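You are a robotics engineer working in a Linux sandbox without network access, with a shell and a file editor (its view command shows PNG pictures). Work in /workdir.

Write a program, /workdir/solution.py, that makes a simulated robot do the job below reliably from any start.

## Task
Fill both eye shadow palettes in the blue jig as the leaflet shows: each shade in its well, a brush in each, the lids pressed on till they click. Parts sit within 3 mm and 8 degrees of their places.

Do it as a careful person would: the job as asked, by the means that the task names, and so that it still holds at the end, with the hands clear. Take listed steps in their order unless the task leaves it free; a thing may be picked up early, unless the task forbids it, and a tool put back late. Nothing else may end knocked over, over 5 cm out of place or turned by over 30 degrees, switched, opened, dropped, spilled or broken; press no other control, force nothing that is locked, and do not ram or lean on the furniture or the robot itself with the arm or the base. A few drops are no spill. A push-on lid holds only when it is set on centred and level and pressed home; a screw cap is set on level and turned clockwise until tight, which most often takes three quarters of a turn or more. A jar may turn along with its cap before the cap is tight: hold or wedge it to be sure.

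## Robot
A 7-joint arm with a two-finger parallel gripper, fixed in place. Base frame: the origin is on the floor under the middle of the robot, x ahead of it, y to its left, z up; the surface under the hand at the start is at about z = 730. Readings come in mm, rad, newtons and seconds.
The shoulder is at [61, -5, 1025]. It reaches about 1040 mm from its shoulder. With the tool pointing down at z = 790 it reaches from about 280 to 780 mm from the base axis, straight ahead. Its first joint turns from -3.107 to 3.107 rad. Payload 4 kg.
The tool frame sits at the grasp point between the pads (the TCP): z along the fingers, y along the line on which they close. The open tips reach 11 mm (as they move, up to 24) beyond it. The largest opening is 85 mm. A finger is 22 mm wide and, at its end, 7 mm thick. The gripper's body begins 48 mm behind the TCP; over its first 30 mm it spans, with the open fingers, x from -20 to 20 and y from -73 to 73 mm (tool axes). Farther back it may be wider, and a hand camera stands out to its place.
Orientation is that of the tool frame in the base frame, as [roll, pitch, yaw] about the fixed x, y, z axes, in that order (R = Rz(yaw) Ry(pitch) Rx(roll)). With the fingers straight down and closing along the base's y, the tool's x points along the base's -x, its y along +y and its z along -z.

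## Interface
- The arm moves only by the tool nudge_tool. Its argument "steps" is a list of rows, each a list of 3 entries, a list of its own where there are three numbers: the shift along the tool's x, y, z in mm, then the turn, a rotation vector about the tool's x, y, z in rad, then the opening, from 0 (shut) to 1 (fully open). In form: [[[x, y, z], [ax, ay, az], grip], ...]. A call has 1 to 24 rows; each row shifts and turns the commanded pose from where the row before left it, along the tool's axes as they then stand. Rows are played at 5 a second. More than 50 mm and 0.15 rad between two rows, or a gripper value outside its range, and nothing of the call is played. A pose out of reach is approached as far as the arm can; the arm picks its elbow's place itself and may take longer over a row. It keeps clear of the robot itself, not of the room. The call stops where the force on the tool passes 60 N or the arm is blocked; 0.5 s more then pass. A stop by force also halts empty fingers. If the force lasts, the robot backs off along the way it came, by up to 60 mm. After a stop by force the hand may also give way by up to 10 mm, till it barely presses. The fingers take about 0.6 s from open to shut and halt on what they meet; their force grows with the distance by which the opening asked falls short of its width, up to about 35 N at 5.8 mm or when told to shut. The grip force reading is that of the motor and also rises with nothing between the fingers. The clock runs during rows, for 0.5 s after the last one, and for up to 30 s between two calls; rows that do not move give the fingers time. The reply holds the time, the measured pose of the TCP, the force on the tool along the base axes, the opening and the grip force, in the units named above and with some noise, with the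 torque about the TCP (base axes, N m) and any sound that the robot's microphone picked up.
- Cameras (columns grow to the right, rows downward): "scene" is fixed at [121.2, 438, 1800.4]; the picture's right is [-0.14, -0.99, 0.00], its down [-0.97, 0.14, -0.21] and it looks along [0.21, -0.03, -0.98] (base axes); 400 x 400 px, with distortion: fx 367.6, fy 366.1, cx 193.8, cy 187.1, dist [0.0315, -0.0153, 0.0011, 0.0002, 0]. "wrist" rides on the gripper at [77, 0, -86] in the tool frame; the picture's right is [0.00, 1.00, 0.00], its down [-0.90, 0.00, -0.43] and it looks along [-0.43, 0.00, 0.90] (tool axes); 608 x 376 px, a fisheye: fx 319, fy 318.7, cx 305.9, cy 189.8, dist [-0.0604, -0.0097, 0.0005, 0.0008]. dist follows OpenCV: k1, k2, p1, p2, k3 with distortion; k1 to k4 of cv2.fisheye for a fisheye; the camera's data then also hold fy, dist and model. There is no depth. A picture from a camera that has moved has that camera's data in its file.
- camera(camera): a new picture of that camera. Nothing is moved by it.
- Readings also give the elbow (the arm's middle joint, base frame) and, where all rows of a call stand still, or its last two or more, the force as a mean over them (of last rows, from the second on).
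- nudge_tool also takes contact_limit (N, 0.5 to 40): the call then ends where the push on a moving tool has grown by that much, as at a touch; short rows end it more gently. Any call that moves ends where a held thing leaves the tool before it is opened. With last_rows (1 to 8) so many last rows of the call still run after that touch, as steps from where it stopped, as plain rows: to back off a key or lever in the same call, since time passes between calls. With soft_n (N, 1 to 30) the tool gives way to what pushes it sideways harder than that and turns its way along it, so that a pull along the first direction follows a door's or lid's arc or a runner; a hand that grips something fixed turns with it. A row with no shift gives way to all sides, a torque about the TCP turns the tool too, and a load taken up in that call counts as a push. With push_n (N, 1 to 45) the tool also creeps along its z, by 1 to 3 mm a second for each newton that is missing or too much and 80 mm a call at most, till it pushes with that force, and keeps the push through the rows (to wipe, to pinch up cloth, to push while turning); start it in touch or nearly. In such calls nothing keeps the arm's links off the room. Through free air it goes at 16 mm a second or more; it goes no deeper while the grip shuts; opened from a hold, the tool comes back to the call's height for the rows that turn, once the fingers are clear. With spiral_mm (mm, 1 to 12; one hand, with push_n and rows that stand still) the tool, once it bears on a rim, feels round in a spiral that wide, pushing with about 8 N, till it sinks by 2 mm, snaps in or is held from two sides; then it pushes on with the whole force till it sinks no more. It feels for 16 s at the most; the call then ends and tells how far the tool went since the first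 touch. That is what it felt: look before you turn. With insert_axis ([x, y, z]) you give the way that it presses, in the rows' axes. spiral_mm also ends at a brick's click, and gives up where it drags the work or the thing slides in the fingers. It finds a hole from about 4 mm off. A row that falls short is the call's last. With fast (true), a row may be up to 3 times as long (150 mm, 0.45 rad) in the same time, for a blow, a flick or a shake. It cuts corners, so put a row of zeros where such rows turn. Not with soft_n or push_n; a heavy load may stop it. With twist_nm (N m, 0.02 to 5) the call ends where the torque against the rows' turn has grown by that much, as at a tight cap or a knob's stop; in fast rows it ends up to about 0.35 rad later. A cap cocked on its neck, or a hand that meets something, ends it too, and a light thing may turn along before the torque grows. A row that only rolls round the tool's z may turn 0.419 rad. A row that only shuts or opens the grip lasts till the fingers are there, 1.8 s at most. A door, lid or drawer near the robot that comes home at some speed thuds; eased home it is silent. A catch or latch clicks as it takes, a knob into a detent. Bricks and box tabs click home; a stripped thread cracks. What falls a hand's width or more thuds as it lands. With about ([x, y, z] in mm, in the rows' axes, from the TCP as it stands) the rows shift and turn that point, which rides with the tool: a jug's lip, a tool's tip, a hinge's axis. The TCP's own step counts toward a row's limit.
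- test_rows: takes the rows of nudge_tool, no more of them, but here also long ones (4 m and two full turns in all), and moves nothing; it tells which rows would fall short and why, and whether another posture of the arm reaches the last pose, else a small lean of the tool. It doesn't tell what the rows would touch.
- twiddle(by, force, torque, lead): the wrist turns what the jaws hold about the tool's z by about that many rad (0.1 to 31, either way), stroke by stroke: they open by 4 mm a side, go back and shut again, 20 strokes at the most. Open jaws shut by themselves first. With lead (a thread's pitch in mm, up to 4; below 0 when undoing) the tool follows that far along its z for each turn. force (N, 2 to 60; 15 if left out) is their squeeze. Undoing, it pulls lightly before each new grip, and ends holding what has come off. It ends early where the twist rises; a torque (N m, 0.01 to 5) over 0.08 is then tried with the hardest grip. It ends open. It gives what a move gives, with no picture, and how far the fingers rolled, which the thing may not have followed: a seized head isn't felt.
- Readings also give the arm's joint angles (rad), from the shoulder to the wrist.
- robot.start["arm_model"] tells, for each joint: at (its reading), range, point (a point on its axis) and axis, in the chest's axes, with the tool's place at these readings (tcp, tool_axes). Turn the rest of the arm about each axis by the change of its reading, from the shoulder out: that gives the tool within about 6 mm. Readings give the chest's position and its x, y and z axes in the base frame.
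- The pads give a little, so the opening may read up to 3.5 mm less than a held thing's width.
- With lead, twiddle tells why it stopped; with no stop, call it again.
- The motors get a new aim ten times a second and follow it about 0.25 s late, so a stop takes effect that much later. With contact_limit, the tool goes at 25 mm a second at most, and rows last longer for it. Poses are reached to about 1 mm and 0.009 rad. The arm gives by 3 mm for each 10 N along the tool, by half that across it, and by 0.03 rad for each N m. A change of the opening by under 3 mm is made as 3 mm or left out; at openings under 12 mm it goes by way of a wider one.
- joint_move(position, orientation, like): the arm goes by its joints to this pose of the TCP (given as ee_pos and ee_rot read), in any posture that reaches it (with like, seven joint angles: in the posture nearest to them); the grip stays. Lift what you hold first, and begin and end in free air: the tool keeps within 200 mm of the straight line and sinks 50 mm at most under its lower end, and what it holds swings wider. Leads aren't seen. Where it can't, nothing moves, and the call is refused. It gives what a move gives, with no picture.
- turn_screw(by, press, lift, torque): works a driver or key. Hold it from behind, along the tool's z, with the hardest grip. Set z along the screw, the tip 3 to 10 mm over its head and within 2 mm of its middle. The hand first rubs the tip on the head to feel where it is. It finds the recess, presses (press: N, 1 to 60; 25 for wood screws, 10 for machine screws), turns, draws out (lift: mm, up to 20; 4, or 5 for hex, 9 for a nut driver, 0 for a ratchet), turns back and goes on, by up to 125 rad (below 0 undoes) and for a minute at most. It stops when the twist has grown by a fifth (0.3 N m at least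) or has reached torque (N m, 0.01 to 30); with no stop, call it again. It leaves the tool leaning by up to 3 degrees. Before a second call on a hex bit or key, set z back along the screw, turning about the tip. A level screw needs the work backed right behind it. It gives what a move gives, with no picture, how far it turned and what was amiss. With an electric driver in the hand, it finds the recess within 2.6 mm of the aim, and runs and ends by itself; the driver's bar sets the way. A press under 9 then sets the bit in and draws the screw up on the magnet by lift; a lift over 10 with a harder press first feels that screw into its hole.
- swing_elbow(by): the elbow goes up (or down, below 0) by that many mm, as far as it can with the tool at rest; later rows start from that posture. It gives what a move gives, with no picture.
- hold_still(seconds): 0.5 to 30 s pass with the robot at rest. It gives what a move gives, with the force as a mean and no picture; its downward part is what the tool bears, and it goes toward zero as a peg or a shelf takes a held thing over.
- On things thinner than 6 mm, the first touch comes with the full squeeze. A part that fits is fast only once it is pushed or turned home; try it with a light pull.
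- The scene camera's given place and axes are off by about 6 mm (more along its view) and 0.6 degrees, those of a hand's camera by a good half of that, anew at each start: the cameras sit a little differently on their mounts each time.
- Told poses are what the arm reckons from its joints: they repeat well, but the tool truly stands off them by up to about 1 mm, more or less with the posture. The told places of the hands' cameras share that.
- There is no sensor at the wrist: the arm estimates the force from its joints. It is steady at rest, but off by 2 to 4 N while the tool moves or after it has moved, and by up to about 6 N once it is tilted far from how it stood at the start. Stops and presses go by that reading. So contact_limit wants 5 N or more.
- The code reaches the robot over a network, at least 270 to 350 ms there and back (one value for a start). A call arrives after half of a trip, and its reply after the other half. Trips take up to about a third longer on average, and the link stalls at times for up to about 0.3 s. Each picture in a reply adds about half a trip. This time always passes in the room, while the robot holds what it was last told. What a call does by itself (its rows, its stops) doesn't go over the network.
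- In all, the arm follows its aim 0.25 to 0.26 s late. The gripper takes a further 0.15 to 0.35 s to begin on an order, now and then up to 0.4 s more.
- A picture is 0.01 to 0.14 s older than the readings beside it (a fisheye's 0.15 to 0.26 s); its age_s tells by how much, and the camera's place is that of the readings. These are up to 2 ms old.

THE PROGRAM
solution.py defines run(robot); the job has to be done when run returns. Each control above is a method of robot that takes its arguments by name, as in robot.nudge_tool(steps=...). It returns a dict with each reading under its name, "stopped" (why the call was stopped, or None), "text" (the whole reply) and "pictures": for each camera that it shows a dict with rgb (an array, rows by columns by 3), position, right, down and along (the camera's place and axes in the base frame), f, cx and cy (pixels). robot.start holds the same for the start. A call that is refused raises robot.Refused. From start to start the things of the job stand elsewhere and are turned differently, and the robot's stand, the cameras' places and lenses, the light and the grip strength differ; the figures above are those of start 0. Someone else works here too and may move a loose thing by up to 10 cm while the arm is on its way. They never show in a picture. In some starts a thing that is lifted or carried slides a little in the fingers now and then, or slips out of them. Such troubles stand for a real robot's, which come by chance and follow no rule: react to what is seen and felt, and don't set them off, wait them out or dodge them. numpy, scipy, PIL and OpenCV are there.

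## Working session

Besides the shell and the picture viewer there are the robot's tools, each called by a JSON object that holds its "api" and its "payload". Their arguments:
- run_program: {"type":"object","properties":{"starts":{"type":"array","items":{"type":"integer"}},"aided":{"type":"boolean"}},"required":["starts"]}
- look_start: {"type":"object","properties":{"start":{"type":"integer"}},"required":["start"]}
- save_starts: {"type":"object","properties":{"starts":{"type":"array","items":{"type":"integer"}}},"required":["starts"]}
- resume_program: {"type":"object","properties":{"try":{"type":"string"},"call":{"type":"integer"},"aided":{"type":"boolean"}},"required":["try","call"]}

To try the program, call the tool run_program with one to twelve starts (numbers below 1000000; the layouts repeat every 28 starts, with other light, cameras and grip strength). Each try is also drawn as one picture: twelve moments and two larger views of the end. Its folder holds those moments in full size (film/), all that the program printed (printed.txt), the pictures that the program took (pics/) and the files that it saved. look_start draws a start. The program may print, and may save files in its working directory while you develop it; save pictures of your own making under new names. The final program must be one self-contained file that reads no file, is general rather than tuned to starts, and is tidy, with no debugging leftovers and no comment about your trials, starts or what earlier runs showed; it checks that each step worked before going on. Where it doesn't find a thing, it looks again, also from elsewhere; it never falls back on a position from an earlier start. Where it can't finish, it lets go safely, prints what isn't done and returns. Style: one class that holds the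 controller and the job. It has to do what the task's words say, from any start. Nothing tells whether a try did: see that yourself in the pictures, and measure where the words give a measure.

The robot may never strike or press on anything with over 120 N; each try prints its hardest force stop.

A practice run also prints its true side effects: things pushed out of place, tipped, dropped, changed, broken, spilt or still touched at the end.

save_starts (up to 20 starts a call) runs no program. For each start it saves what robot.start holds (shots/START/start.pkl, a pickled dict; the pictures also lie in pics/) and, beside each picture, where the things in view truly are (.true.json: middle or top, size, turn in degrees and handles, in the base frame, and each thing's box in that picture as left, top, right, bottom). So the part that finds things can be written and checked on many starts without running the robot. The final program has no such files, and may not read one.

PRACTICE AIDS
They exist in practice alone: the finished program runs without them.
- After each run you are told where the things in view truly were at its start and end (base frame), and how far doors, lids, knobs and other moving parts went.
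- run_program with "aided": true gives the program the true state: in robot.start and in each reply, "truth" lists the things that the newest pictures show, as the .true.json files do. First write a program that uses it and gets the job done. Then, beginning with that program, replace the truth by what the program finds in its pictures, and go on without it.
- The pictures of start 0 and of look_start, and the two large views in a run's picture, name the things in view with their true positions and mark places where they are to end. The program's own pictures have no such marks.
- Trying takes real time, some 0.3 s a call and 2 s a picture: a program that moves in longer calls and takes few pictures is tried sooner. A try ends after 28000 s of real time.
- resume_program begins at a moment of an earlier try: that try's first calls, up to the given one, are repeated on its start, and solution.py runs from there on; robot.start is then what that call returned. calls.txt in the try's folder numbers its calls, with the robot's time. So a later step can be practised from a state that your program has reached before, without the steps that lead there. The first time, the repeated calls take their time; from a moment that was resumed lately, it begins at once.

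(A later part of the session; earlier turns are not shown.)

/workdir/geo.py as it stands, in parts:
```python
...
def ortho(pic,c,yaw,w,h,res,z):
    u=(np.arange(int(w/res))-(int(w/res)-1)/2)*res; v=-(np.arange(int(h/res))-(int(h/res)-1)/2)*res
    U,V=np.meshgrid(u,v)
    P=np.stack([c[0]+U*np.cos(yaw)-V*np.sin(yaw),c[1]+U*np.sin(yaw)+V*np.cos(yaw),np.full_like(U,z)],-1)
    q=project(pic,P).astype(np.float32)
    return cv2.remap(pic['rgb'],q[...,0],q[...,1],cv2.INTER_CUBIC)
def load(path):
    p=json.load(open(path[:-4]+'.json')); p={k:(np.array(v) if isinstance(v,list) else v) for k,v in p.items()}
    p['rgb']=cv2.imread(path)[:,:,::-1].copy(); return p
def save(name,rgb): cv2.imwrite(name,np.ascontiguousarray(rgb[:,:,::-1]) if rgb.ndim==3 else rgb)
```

{"api": "run_program", "payload": {"starts": [8], "aided": true}}

```text
start 8: the program ran to its end; ended at 40 s after 30 calls; force stops 0; side effects: none; picture: runs/003_start8/film.png
truly, at the start (base frame, mm): white palette case middle [138.0, 519.0, 735.0], turned -43.0 degrees; cream eye shadow middle [543.0, 573.0, 734.0], turned -60.0 degrees; gold eye shadow middle [487.0, 139.0, 734.0], turned -134.0 degrees; orange eye shadow middle [686.0, 29.0, 734.0], turned -163.0 degrees; pink eye shadow middle [553.0, 187.0, 734.0], turned 149.0 degrees; red eye shadow middle [314.0, 261.0, 734.0], turned -166.0 degrees; brown eye shadow middle [578.0, 495.0, 734.0], turned 27.0 degrees; double-ended brush middle [317.0, 336.0, 743.0], turned -46.0 degrees; black palette case middle [216.0, 569.0, 735.0], turned -45.0 degrees; grey eye shadow middle [690.0, 340.0, 734.0], turned -56.0 degrees; green eye shadow middle [624.0, 183.0, 734.0], turned -62.0 degrees; teal eye shadow middle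 [459.0, 249.0, 734.0], turned -69.0 degrees; blue eye shadow middle [590.0, 144.0, 734.0], turned 167.0 degrees; purple eye shadow middle [536.0, 257.0, 734.0], turned 122.0 degrees; black eye shadow middle [815.0, 194.0, 734.0], turned -135.0 degrees; double-ended brush middle [346.0, 364.0, 743.0], turned -46.0 degrees
truly, at the end (base frame, mm): white palette case middle [138.0, 519.0, 735.0], turned -43.0 degrees; cream eye shadow middle [543.0, 573.0, 734.0], turned -60.0 degrees; gold eye shadow middle [487.0, 139.0, 734.0], turned -134.0 degrees; orange eye shadow middle [686.0, 29.0, 734.0], turned -163.0 degrees; pink eye shadow middle [553.0, 187.0, 734.0], turned 149.0 degrees; red eye shadow middle [314.0, 261.0, 734.0], turned -166.0 degrees; brown eye shadow middle [578.0, 495.0, 734.0], turned 27.0 degrees; double-ended brush middle [317.0, 336.0, 743.0], turned -46.0 degrees; black palette case middle [216.0, 569.0, 735.0], turned -45.0 degrees; grey eye shadow middle [690.0, 340.0, 734.0], turned -56.0 degrees; green eye shadow middle [624.0, 183.0, 734.0], turned -62.0 degrees; teal eye shadow middle [459.0, 249.0, 734.0], turned -69.0 degrees; blue eye shadow middle [590.0, 144.0, 734.0], turned 167.0 degrees; purple eye shadow middle [536.0, 257.0, 734.0], turned 122.0 degrees; black eye shadow middle [815.0, 194.0, 734.0], turned -135.0 degrees; double-ended brush middle [346.0, 364.0, 743.0], turned -46.0 degrees
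.1, -1.6, -0.7] [0.258, 0.923, -0.51, 1.471, 0.822, 0.298, 2.731] []
cam dict_keys(['stopped', 'text', 'taken', 'truth', 'pictures'])
move [579. 487. 830.] err [ 1.55 -2.1   0.1 ] [-0.0018  0.001  -0.0018] 12.6 None [-1.1, -1.3, -0.3] [0.539, 0.876, -0.344, 1.497, 0.838, 0.272, 2.492] []
cam dict_keys(['stopped', 'text', 'taken', 'truth', 'pictures'])
move [509. 572. 830.] err [ 0.46 -0.65 -0.7 ] [-0.0018  0.001  -0.0018] 15.3 None [2.2, -1.8, 0.0] [0.81, 0.888, -0.232, 1.431, 0.84, 0.332, 2.292] []
cam dict_keys(['stopped', 'text', 'taken', 'truth', 'pictures'])
move [601. 523. 940.] err [-0.76  1.35  0.5 ] [-0.0012  0.002  -0.0026] 18.2 None [-0.2, -1.3, 0.0] [0.501, 0.836, -0.541, 1.22, 0.672, 0.627, 2.724] []
cam dict_keys(['stopped', 'text', 'taken', 'truth', 'pictures'])
move [678. 431. 940.] err [-1.35 -0.33 -0.1 ] [-0.0009 -0.      0.004 ] 20.2 None [0.2, -0.7, -0.5] [0.229, 0.887, -0.7, 1.201, 0.677, 0.648, 2.932] []
cam dict_keys(['stopped', 'text', 'taken', 'truth', 'pictures'])
move [445. 438. 900.] err [ 0.4  0.5 -0.6] [ 0.0036 -0.003  -0.0002] 22.9 None [2.3, 0.5, 0.7] [0.534, 0.869, -0.686, 1.176, 0.536, 1.265, 2.733] []
move [332. 350. 800.] err [-0.1 -0.1 -0.2] [ 0.0036 -0.007   0.0018] 24.6 None [1.8, -0.1, 1.8] [0.497, 0.752, -0.635, 1.838, 0.641, 0.757, 2.443] []
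cam dict_keys(['stopped', 'text', 'taken', 'truth', 'pictures'])
move [138. 519. 820.] err [1.6 0.6 1.3] [-0.0056  0.005   0.0038] 27.9 None [1.0, -0.3, 0.7] [1.058, 0.85, -0.628, 1.508, 0.555, 0.969, 2.079] []
cam dict_keys(['stopped', 'text', 'taken', 'truth', 'pictures'])
move [216. 569. 820.] err [-2.1  0.  -0.4] [ 0.0016 -0.     -0.0032] 30.6 None [0.7, -0.1, 1.0] [1.009, 0.97, -0.627, 1.236, 0.569, 1.112, 2.255] []
cam dict_keys(['stopped', 'text', 'taken', 'truth', 'pictures'])
move [280. 650. 820.] err [ 0.6 -0.2 -0.8] [ 0.0016  0.007  -0.0052] 32.6 None [1.4, 0.4, 1.8] [1.086, 1.203, -0.609, 0.648, 0.571, 1.401, 2.487] []
cam dict_keys(['stopped', 'text', 'taken', 'truth', 'pictures'])
move [459. 249. 820.] err [-2.4  0.  -0.8] [-0.0006 -0.003   0.0068] 36.8 None [2.0, -0.2, 0.4] [0.133, 0.77, -0.682, 1.731, 0.616, 0.862, 2.829] []
cam dict_keys(['stopped', 'text', 'taken', 'truth', 'pictures'])
move [459. 249. 765.] err [ 0.5 -0.3  0.8] [-0.0004 -0.005   0.0018] 39.3 None [1.2, -0.3, 2.4] [0.176, 0.857, -0.6, 1.758, 0.681, 0.744, 2.791] []
cam dict_keys(['stopped', 'text', 'taken', 'truth', 'pictures'])
cam dict_keys(['stopped', 'text', 'taken', 'truth', 'pictures'])
```

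```bash
cd /workdir; ls -R runs/003_start8; head -60 runs/003_start8/printed.txt | cut -c1-400; cat runs/003_start8/calls.txt | head -8 | cut -c1-300
```

```text
runs/003_start8:
calls.txt
film
film.png
pics
printed.txt
solution.py

runs/003_start8/film:
00_0s.png
01_6s.png
02_6s.png
03_13s.png
04_18s.png
05_25s.png
06_25s.png
07_31s.png
08_37s.png
09_40s.png
10_40s.png
11_40s.png

runs/003_start8/pics:
000_scene.json
000_scene.png
000_wrist.json
000_wrist.png
002_wrist.json
002_wrist.png
004_wrist.json
004_wrist.png
007_wrist.json
007_wrist.png
009_wrist.json
009_wrist.png
012_wrist.json
012_wrist.png
014_wrist.json
014_wrist.png
017_wrist.json
017_wrist.png
019_wrist.json
019_wrist.png
023_wrist.json
023_wrist.png
025_wrist.json
025_wrist.png
028_wrist.json
028_wrist.png
030_wrist.json
030_wrist.png
033_wrist.json
033_wrist.png
035_wrist.json
035_wrist.png
036_scene.json
036_scene.png
/workdir/runs/003_start8
move [445. 438. 950.] err [-0.2  0.1 -1. ] [-0.0036  0.005  -0.0072] 2.1 None [0.8, 0.9, 0.2] [0.757, 0.74, -0.185, 1.093, 0.124, 1.323, 3.009] []
t: 2.1
ee_pos: [444.8, 438.1, 949.0]
ee_rot: [3.138, -0.005, -2.349]
force: [0.8, 0.9, 0.2]
wrist_torque: [-0.13, 0.14, 0.07]
opening: 85.0
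gripper_force: 0.1
joint angles: [0.757, 0.74, -0.185, 1.093, 0.124, 1.323, 3.009]
elbow: [269.1, 191.0, 1336.0]
joints allow a turn about the tool's z of: [6.283, -0.349]
chest position: [0.0, -0.0, 1025.0]
chest axes: [[1.0, 0.0, 0.0], [0.0, 1.0, 0.0], [0.0, 0.0, 1.0]]
cam dict_keys(['stopped', 'text', 'taken', 'truth', 'pictures'])
taken
move [445. 438. 820.] err [0.9 0.  0.5] [ 0.0016 -0.005   0.0048] 4.1 None [-0.4, -0.4, 1.1] [0.71, 0.88, -0.271, 1.278, 0.248, 1.012, 2.904] []
cam dict_keys(['stopped', 'text', 'taken', 'truth', 'pictures'])
move [487. 480. 900.] err [-0.53 -0.33  0.7 ] [ 0.0035  0.003  -0.0002] 6.4 None [0.6, -0.9, 0.3] [0.78, 0.611, -0.129, 1.712, 0.506, 0.253, 2.608] []
cam dict_keys(['stopped', 'text', 'taken', 'truth', 'pictures'])
move [650. 403. 830.] err [-0.56  1.76 -0.4 ] [ 0.0006 -0.004   0.0031] 9.6 None [-0.1, -1.6, -0.7] [0.258, 0.923, -0.51, 1.471, 0.822, 0.298, 2.731] []
cam dict_keys(['stopped', 'text', 'taken', 'truth', 'pictures'])
move [579. 487. 830.] err [ 1.55 -2.1   0.1 ] [-0.0018  0.001  -0.0018] 12.6 None [-1.1, -1.3, -0.3] [0.539, 0.876, -0.344, 1.497, 0.838, 0.272, 2.492] []
cam dict_keys(['stopped', 'text', 'taken', 'truth', 'pictures'])
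move [509. 572. 830.] err [ 0.46 -0.65 -0.7 ] [-0.0018  0.001  -0.0018] 15.3 None [2.2, -1.8, 0.0] [0.81, 0.888, -0.232, 1.431, 0.84, 0.332, 2.292] []
cam dict_keys(['stopped', 'text', 'taken', 'truth', 'pictures'])
move [601. 523. 940.] err [-0.76  1.35  0.5 ] [-0.0012  0.002  -0.0026] 18.2 None [-0.2, -1.3, 0.0] [0.501, 0.836, -0.541, 1.22, 0.672, 0.627, 2.724] []
cam dict_keys(['stopped', 'text', 'taken', 'truth', 'pictures'])
move [678. 431. 940.] err [-1.35 -0.33 -0.1 ] [-0.0009 -0.      0.004 ] 20.2 None [0.2, -0.7, -0.5] [0.229, 0.887, -0.7, 1.201, 0.677, 0.648, 2.932] []
cam dict_keys(['stopped', 'text', 'taken', 'truth', 'pictures'])
move [445. 438. 900.] err [ 0.4  0.5 -0.6] [ 0.0036 -0.003  -0.0002] 22.9 None [2.3, 0.5, 0.7] [0.534, 0.869, -0.686, 1.176, 0.536, 1.265, 2.733] []
move [332. 350. 800.] err [-0.1 -0.1 -0.2] [ 0.0036 -0.007   0.0018] 24.6 None [1.8, -0.1, 1.8] [0.497, 0.752, -0.635, 1.838, 0.641, 0.757, 2.443] []
cam dict_keys(['stopped', 'text', 'taken', 'truth', 'pictures'])
move [138. 519. 820.] err [1.6 0.6 1.3] [-0.0056  0.005   0.0038] 27.9 None [1.0, -0.3, 0.7] [1.058, 0.85, -0.628, 1.508, 0.555, 0.969, 2.079] []
cam dict_keys(['stopped', 'text', 'taken', 'truth', 'pictures'])
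move [216. 569. 820.] err [-2.1  0.  -0.4] [ 0.0016 -0.     -0.0032] 30.6 None [0.7, -0.1, 1.0] [1.009, 0.97, -0.627, 1.236, 0.569, 1.112, 2.255] []
cam dict_keys(['stopped', 'text', 'taken', 'truth', 'pictures'])
move [280. 650. 820.] err [ 0.6 -0.2 -0.8] [ 0.0016  0.007  -0.0052] 32.6 None [1.4, 0.4, 1.8] [1.086, 1.203, -0.609, 0.648, 0.571, 1.401, 2.487] []
cam dict_keys(['stopped', 'text', 'taken', 'truth', 'pictures'])
move [459. 249. 820.] err [-2.4  0.  -0.8] [-0.0006 -0.003   0.0068] 36.8 None [2.0, -0.2, 0.4] [0.133, 0.77, -0.682, 1.731, 0.616, 0.862, 2.829] []
cam dict_keys(['stopped', 'text', 'taken', 'truth', 'pictures'])
move [459. 249. 765.] err [ 0.5 -0.3  0.8] [-0.0004 -0.005   0.0018] 39.3 None [1.2, -0.3, 2.4] [0.176, 0.857, -0.6, 1.758, 0.681, 0.744, 2.791] []
cam dict_keys(['stopped', 'text', 'taken', 'truth', 'pictures'])
cam dict_keys(['stopped', 'text', 'taken', 'truth', 'pictures'])
1 2.1 s nudge_tool
2 2.4 s camera
3 4.1 s nudge_tool
4 4.4 s camera
5 6.4 s nudge_tool
6 6.8 s camera
7 9.6 s nudge_tool
8 9.9 s camera
```

```bash
cd /workdir; python3 -c "
from geo import *
import glob
fs=sorted(glob.glob('runs/003_start8/pics/*wrist.png'))[1:]
ims=[cv2.rotate(cv2.imread(f),cv2.ROTATE_180) for f in fs]
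cv2.imwrite('tmp/a.png',np.vstack([np.hstack(ims[i*2:i*2+2]) for i in range(4)]))
cv2.imwrite('tmp/b.png',np.vstack([np.hstack(ims[8+i*2:8+i*2+2]) for i in range(3)]))
"
```

```text
(no output)
```

View /workdir/tmp/a.png

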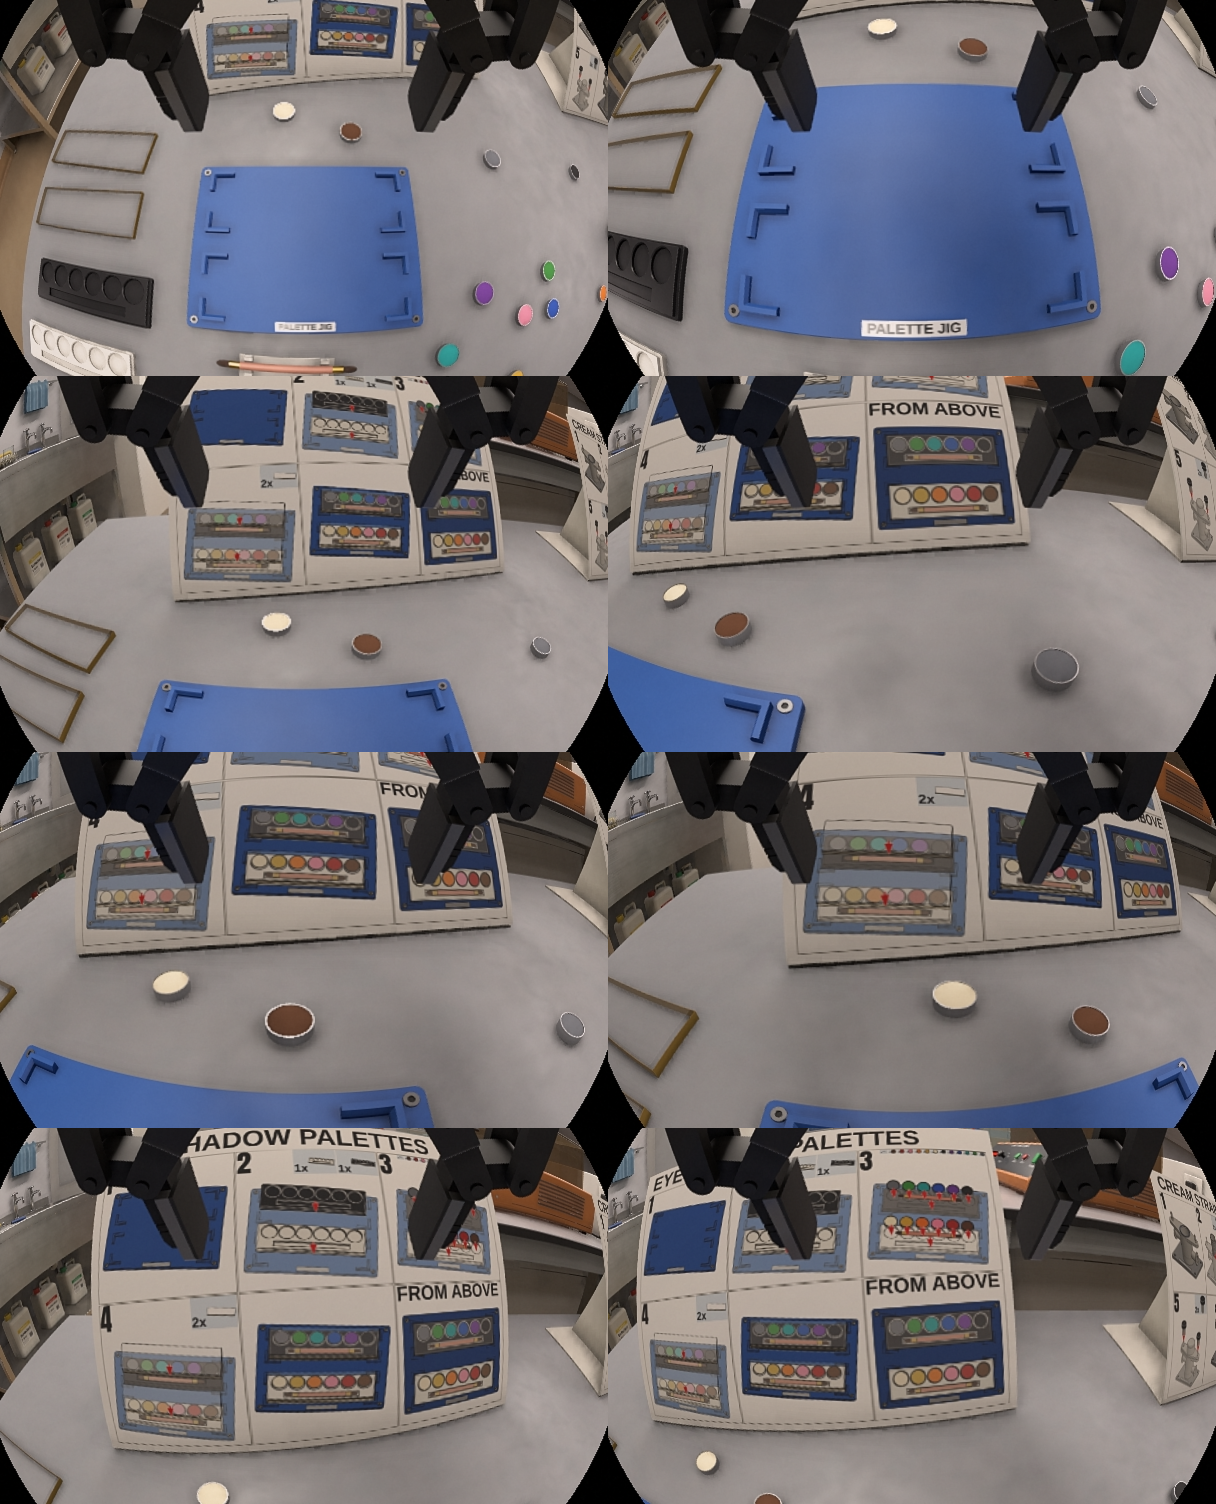

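View /workdir/tmp/b.png

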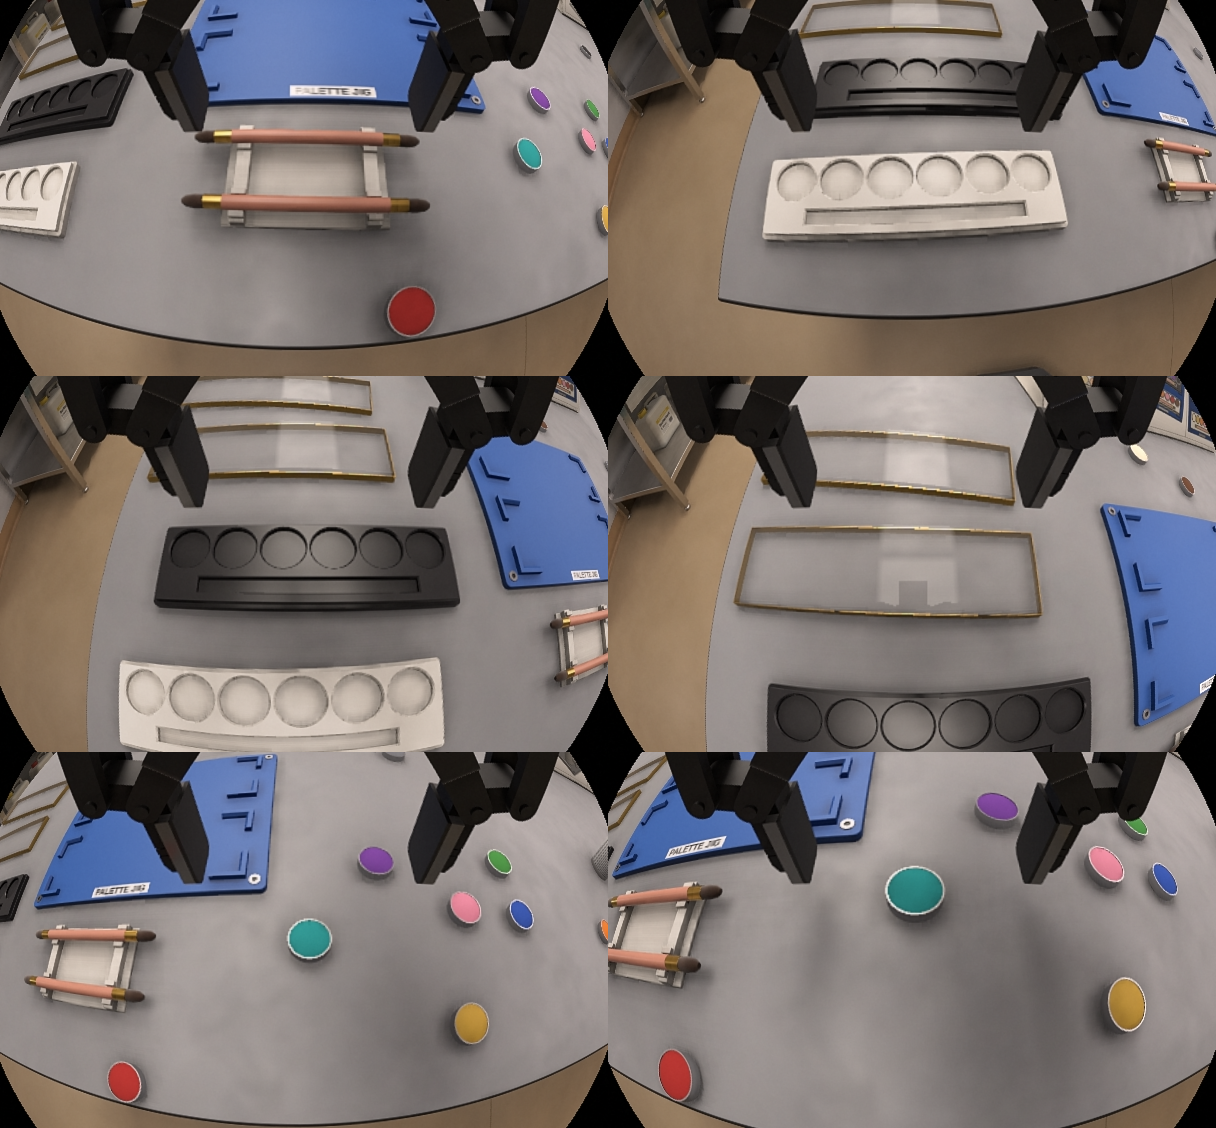

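```bash
cd /workdir; python3 -c "
from geo import *
import glob
a=cv2.rotate(cv2.imread('runs/003_start8/pics/019_wrist.png'),cv2.ROTATE_180)[10:140,240:400]
b=cv2.rotate(cv2.imread('runs/003_start8/pics/009_wrist.png'),cv2.ROTATE_180)[25:155,250:410]
c=cv2.rotate(cv2.imread('runs/003_start8/pics/017_wrist.png'),cv2.ROTATE_180)[20:150,230:390]
d=cv2.rotate(cv2.imread('runs/003_start8/pics/014_wrist.png'),cv2.ROTATE_180)[55:185,190:350]
cv2.imwrite('tmp/a.png',cv2.resize(np.vstack([np.hstack([c,a]),np.hstack([d,b])]),None,fx=4,fy=4,interpolation=cv2.INTER_CUBIC))
"
```

```text
(no output)
```

View /workdir/tmp/a.png

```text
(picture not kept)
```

```bash
cd /workdir; python3 -c "
from geo import *
ims=[]
for i in range(20):
    s=pickle.load(open(f'shots/{i}/start.pkl','rb')); p=s['pictures']['scene']
    T=[t for c in ['scene','wrist'] for t in json.load(open(f'shots/{i}/pics/000_{c}.true.json'))['things']]
    b=[t for t in T if 'black pal' in t['name']][0]
    br=np.mean([t['centre'] for t in T if 'brush' in t['name']],0)
    yaw=np.radians(-45 if i!=16 else -90)
    c=br[:2]+np.array([-np.sin(yaw),np.cos(yaw)])*250
    ims.append(ortho(p,c,yaw,1200,900,3,733))
save('tmp/b.png',np.vstack([np.hstack(ims[i*4:i*4+4]) for i in range(5)]))
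"
```

```text
(no output)
```

View /workdir/tmp/b.png

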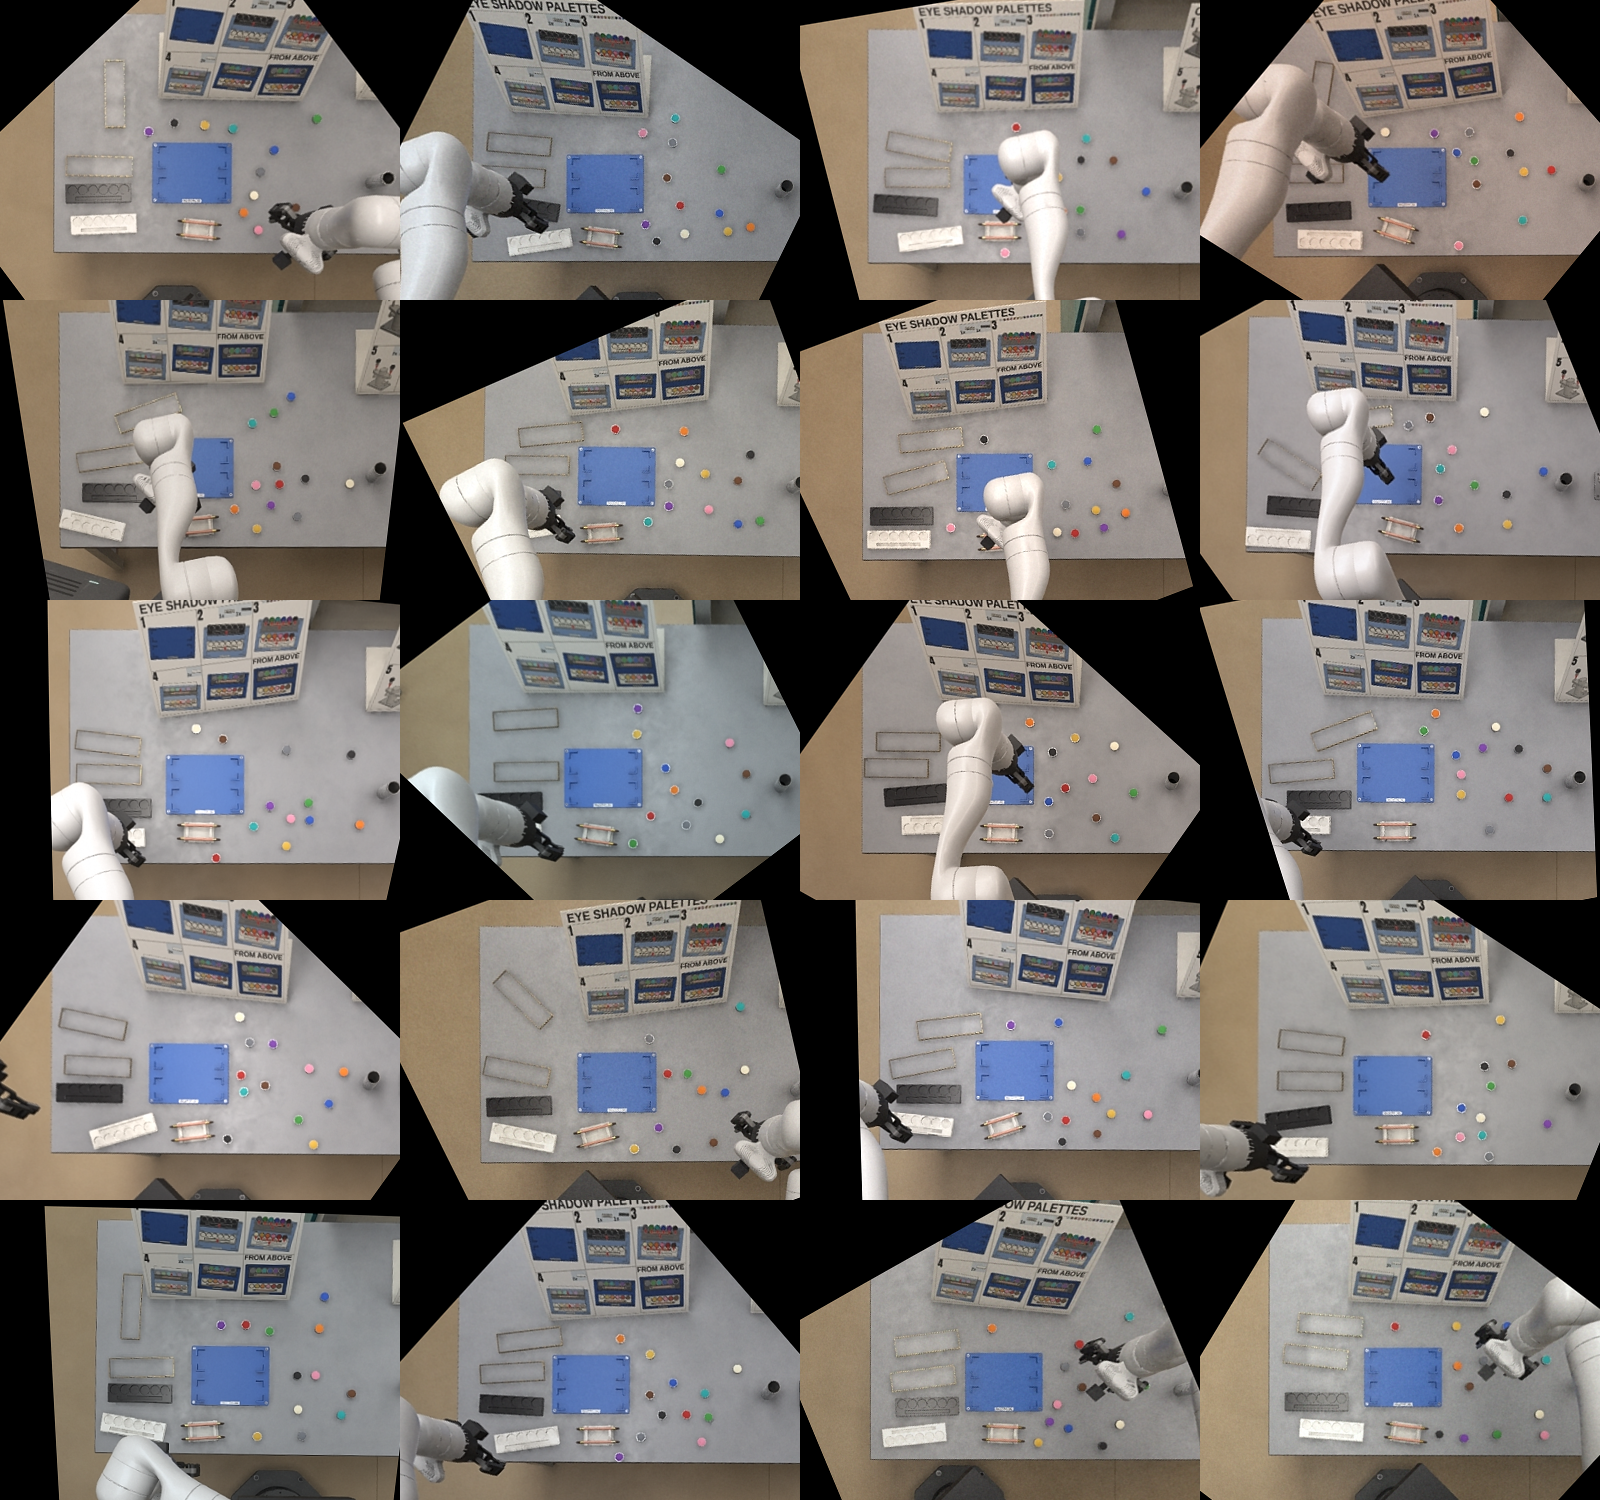

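```bash
cd /workdir; cat > dev.py <<'EOF'
import numpy as np, pickle, os
from scipy.spatial.transform import Rotation as Rot
def down(yaw, pitch=0.0):
    return (Rot.from_euler('z',yaw)*Rot.from_euler('y',-pitch)*Rot.from_matrix(np.diag([-1.,1,-1]))).as_matrix()
class C:
    def __init__(s,robot):
        s.r=robot; s.take(robot.start); s.grip=robot.start['opening']/85 if robot.start['opening']<84 else 1.0; s.log=[]; s.cp=s.p.copy(); s.cR=s.R.copy()
    def take(s,r):
        s.last=r; s.p=np.array(r['ee_pos']); s.R=Rot.from_euler('xyz',r['ee_rot']).as_matrix(); return r
    def move(s,p,R=None,step=45,still=0,tag='',**kw):
        R=s.cR if R is None else R
        p=np.array(p,float); d=p-s.cp; rv=Rot.from_matrix(s.cR.T@R).as_rotvec()
        n=max(1,int(np.ceil(np.linalg.norm(d)/step)),int(np.ceil(np.linalg.norm(rv)/0.14)))
        rows=[];Rk=s.cR
        for i in range(n):
            rows.append([list(Rk.T@d/n),list(rv/n),s.grip]); Rk=Rk@Rot.from_rotvec(rv/n).as_matrix()
        rows+=[[[0,0,0],[0,0,0],s.grip]]*still
        r=s.take(s.r.nudge_tool(steps=rows,**kw))
        s.cp,s.cR=p,R
        print(tag,'mv',np.round(p,1),'err',np.round(s.p-p,2),np.round(Rot.from_matrix(s.R@R.T).as_rotvec(),4),r['t'],r['stopped'],r['force'],r['opening'],r['gripper_force'],r.get('sound',''))
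        if r['stopped']: s.cp=s.p.copy(); print(r['text'])
        return r
    def g(s,mm):
        s.grip=mm/85; return s.move(s.cp,tag='grip')
    def look(s,tag='',c='wrist'):
        r=s.r.camera(camera=c); s.log.append(dict(tag=tag,pic=r['pictures'][c],p=s.p,R=s.R,last={k:v for k,v in s.last.items() if k!='pictures'},truth=r.get('truth'))); return r
    def dump(s): pickle.dump(s.log,open('log.pkl','wb'))
EOF
cat > solution.py <<'EOF'
import sys; sys.path.insert(0,'/workdir')
from dev import *
def run(robot):
    c=C(robot); D=np.radians
    def u(h): return np.array([np.cos(D(h)),np.sin(D(h)),0])
    jig=np.array([445,438,0.]); Z=np.array([0,0,1.])
    for h,z,pt in [(20,900,0),(-45,930,0),(-45,840,0),(-90,900,0),(-135,880,0),(-135,830,0),(-180,900,0),(-225,930,0),(-225,840,0),(-135,850,0.0),(-135,860,-0.4),(-135,800,0.4)]:
        c.move(jig+Z*z-u(h)*(z-740)*np.tan(pt+0.1),down(D(h),pt),still=1); c.look('jig')
    print(c.last['joint angles'])
    # small moves
    c.move(jig+Z*800,down(D(-45)))
    for d in [(0,0,0),(0.3,0,0),(0.3,0,0),(0.3,0,0),(-0.3,0,0),(-0.3,0,0),(-0.3,0,0),(0,1,0),(0,-1,0),(0,0,-1),(0,0,1),(0,0,-10),(0,0,0),(0,0,-10),(0,0,10),(0,0,10)]:
        c.move(c.cp+d,tag='small')
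    # touch
    spot=np.array([400,180,0.])
    c.move(spot+Z*800,down(D(-45)))
    for o in [85,70,56,40,26,14,0]:
        c.move(spot+Z*760); c.g(o); c.look('fingers%d'%o)
        c.move(spot+Z*(757 if o<60 else 750))
        c.move(c.cp-Z*14,step=0.7,contact_limit=6,tag='touch')
        r=robot.hold_still(seconds=0.5); print('   held',r['ee_pos'],r['force'])
    c.move(spot+Z*800); c.g(85)
    # side views
    w=np.array([138,519,0.])
    c.move(w+Z*850,down(D(-45)))
    for h,pt,back,z in [(-43,0,0,790),(-43,0,-50,775),(-43,0,50,775),(-133,0,0,790),(-133,0,-40,770),(-223,0,0,790),(-223,0.0,90,770)]:
        c.move(w+Z*z-u(h)*back,down(D(h),pt),still=1); c.look('white')
    c.move(w+Z*850,down(D(-90)))
    c.move(w+Z*800+u(-43)*0-u(47)*60,down(D(40),0.0),still=1); c.look('white')
    c.move(w+Z*770-u(47)*50,down(D(40),0.5),still=1); c.look('white side')
    c.move(w+Z*770-u(47)*50+u(-43)*80,down(D(40),0.5),still=1); c.look('white side')
    b=np.array([317,336,0.])
    c.move(b+Z*800-u(45)*60,down(D(30),0.3),still=1); c.look('brush')
    c.move(b+Z*770-u(45)*40,down(D(30),0.5),still=1); c.look('brush')
    c.move(b+Z*800,down(D(-45),0.0),still=1); c.look('brush')
    c.move(b+Z*780-u(-45)*60,down(D(-45),0.5),still=1); c.look('brush')
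    l=np.array([280,650,0.])
    c.move(b+Z*850,down(D(30),0.0))
    c.move(l+Z*790-u(45)*50,down(D(45),0.5),still=1); c.look('lid')
    c.move(l+Z*770-u(45)*40+u(-45)*80,down(D(45),0.5),still=1); c.look('lid')
    c.move(l+Z*800,down(D(-45),0.0),still=1); c.look('lid')
    c.move(l+Z*770+u(-45)*110,down(D(-45),0.0),still=1); c.look('lid')
    c.move(jig+Z*775+u(-45)*70,down(D(-45),0.5),still=1); c.look('jig side')
    c.dump()
EOF
```

```text
(no output)
```

{"api": "run_program", "payload": {"starts": [8], "aided": true}}

```text
start 8: the program ran to its end; ended at 187 s after 127 calls; force stops 0; side effects: none; picture: runs/004_start8/film.png
truly, at the start (base frame, mm): white palette case middle [138.0, 519.0, 735.0], turned -43.0 degrees; cream eye shadow middle [543.0, 573.0, 734.0], turned -60.0 degrees; gold eye shadow middle [487.0, 139.0, 734.0], turned -134.0 degrees; orange eye shadow middle [686.0, 29.0, 734.0], turned -163.0 degrees; pink eye shadow middle [553.0, 187.0, 734.0], turned 149.0 degrees; red eye shadow middle [314.0, 261.0, 734.0], turned -166.0 degrees; brown eye shadow middle [578.0, 495.0, 734.0], turned 27.0 degrees; double-ended brush middle [317.0, 336.0, 743.0], turned -46.0 degrees; black palette case middle [216.0, 569.0, 735.0], turned -45.0 degrees; grey eye shadow middle [690.0, 340.0, 734.0], turned -56.0 degrees; green eye shadow middle [624.0, 183.0, 734.0], turned -62.0 degrees; teal eye shadow middle [459.0, 249.0, 734.0], turned -69.0 degrees; blue eye shadow middle [590.0, 144.0, 734.0], turned 167.0 degrees; purple eye shadow middle [536.0, 257.0, 734.0], turned 122.0 degrees; black eye shadow middle [815.0, 194.0, 734.0], turned -135.0 degrees; double-ended brush middle [346.0, 364.0, 743.0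], turned -46.0 degrees
truly, at the end (base frame, mm): white palette case middle [138.0, 519.0, 735.0], turned -43.0 degrees; cream eye shadow middle [543.0, 573.0, 734.0], turned -60.0 degrees; gold eye shadow middle [487.0, 139.0, 734.0], turned -134.0 degrees; orange eye shadow middle [686.0, 29.0, 734.0], turned -163.0 degrees; pink eye shadow middle [553.0, 187.0, 734.0], turned 149.0 degrees; red eye shadow middle [378.0, 232.0, 734.0], turned -166.0 degrees; brown eye shadow middle [578.0, 495.0, 734.0], turned 27.0 degrees; double-ended brush middle [317.0, 336.0, 743.0], turned -46.0 degrees; black palette case middle [216.0, 569.0, 735.0], turned -45.0 degrees; grey eye shadow middle [690.0, 340.0, 734.0], turned -56.0 degrees; green eye shadow middle [624.0, 183.0, 734.0], turned -62.0 degrees; teal eye shadow middle [459.0, 249.0, 734.0], turned -69.0 degrees; blue eye shadow middle [590.0, 144.0, 734.0], turned 167.0 degrees; purple eye shadow middle [536.0, 257.0, 734.0], turned 122.0 degrees; black eye shadow middle [815.0, 194.0, 734.0], turned -135.0 degrees; double-ended brush middle [346.0, 364.0, 743.0], turned -46.0 degrees
-0.5] 0.0 21.8 
grip mv [400. 180. 800.] err [0.2 0.2 0. ] [ 0.0025  0.0003 -0.0002] 119.9 None [1.1, 0.1, -0.4] 85.0 0.0 
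 mv [138. 519. 850.] err [1.3 0.  0.5] [ 0.0011 -0.0011 -0.0002] 123.5 None [1.3, -1.0, 1.4] 85.0 0.1 
 mv [138. 519. 790.] err [0.1 0.  0.8] [-0.0018 -0.0011 -0.0051] 125.7 None [0.2, -0.8, 1.8] 85.0 0.1 
 mv [174.6 484.9 775. ] err [0.13 0.1  1.3 ] [-0.0004  0.0004 -0.0051] 127.6 None [1.2, 0.4, -0.1] 85.0 0.1 
 mv [101.4 553.1 775. ] err [0.07 0.   0.7 ] [-0.0018 -0.0011 -0.0051] 129.8 None [-0.6, 0.4, 1.9] 85.0 0.1 
 mv [138. 519. 790.] err [ 0.7  0.3 -0.1] [ 0.0039  0.0013 -0.0013] 133.8 None [-0.4, 0.9, 1.8] 85.0 0.1 
 mv [110.7 489.7 770. ] err [-0.02  0.45  0.4 ] [ 0.0046  0.0006 -0.0003] 135.5 None [0.3, 1.6, 2.2] 85.0 0.1 
 mv [138. 519. 790.] err [0.3 0.6 0.8] [ 0.0012 -0.0011  0.0005] 139.5 None [1.3, 0.5, 0.9] 85.0 0.0 
 mv [203.8 457.6 770. ] err [-0.42  0.08  0.6 ] [0.0011 0.0017 0.0015] 141.7 None [-0.7, -0.5, 2.3] 85.0 0.0 
 mv [138. 519. 850.] err [0.3 0.  1.4] [0.002  0.0036 0.0022] 146.6 None [1.5, 0.5, 0.9] 85.0 0.0 
 mv [ 97.1 475.1 800. ] err [0.32 0.28 1.  ] [ 0.004   0.0008 -0.0005] 151.0 None [-0.3, 0.5, 2.0] 85.0 0.1 
 mv [103.9 482.4 770. ] err [0.3  0.17 1.2 ] [-0.0015  0.004  -0.0008] 154.2 None [-0.6, 0.6, -0.6] 85.0 0.0 
 mv [162.4 427.9 770. ] err [-0.21  0.43  1.  ] [-0.0001  0.0051  0.0002] 157.5 None [-2.8, -0.5, 0.1] 85.0 0.0 
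 mv [274.6 293.6 800. ] err [-0.17 -0.37  1.  ] [0.0013 0.0008 0.0005] 160.4 None [0.5, -0.6, 1.5] 85.0 0.0 
 mv [288.7 307.7 770. ] err [-0.02  0.68  0.8 ] [ 0.0032  0.0007 -0.0033] 163.1 None [-0.8, -0.7, 1.1] 85.0 0.1 
 mv [317. 336. 800.] err [0.4 0.5 0.8] [ 0.004  -0.0011 -0.0022] 166.7 None [-0.2, 0.8, 0.3] 85.0 0.1 
 mv [274.6 378.4 780. ] err [0.13 0.17 0.5 ] [-0.0017  0.0003 -0.001 ] 169.1 None [0.0, -0.4, 1.5] 85.0 0.1 
 mv [317. 336. 850.] err [ 0.6 -0.1  1. ] [ 0.0024 -0.0009  0.003 ] 172.4 None [-0.1, -0.7, -1.6] 85.0 0.1 
 mv [244.6 614.6 790. ] err [-0.24 -0.04  0.6 ] [ 0.0017  0.0003 -0.003 ] 175.0 None [0.1, -1.8, -0.5] 85.0 0.1 
 mv [308.3 565.1 770. ] err [ 0.52 -0.45  1.5 ] [ 0.0043  0.0001 -0.0021] 176.9 None [-1.8, -1.0, -0.8] 85.0 0.1 
 mv [280. 650. 800.] err [ 0.4 -0.8  0.5] [ 0.004   0.0017 -0.0002] 180.9 None [0.4, -0.5, 1.1] 85.0 0.1 
 mv [357.8 572.2 770. ] err [ 0.32 -0.92  1.2 ] [0.004  0.0017 0.0018] 183.2 None [0.2, -0.1, 0.2] 85.0 0.0 
 mv [494.5 388.5 775. ] err [ 0.5 -0.8  0.1] [ 0.0011  0.0003 -0.0019] 186.0 None [1.1, -0.2, 0.7] 85.0 0.1
```

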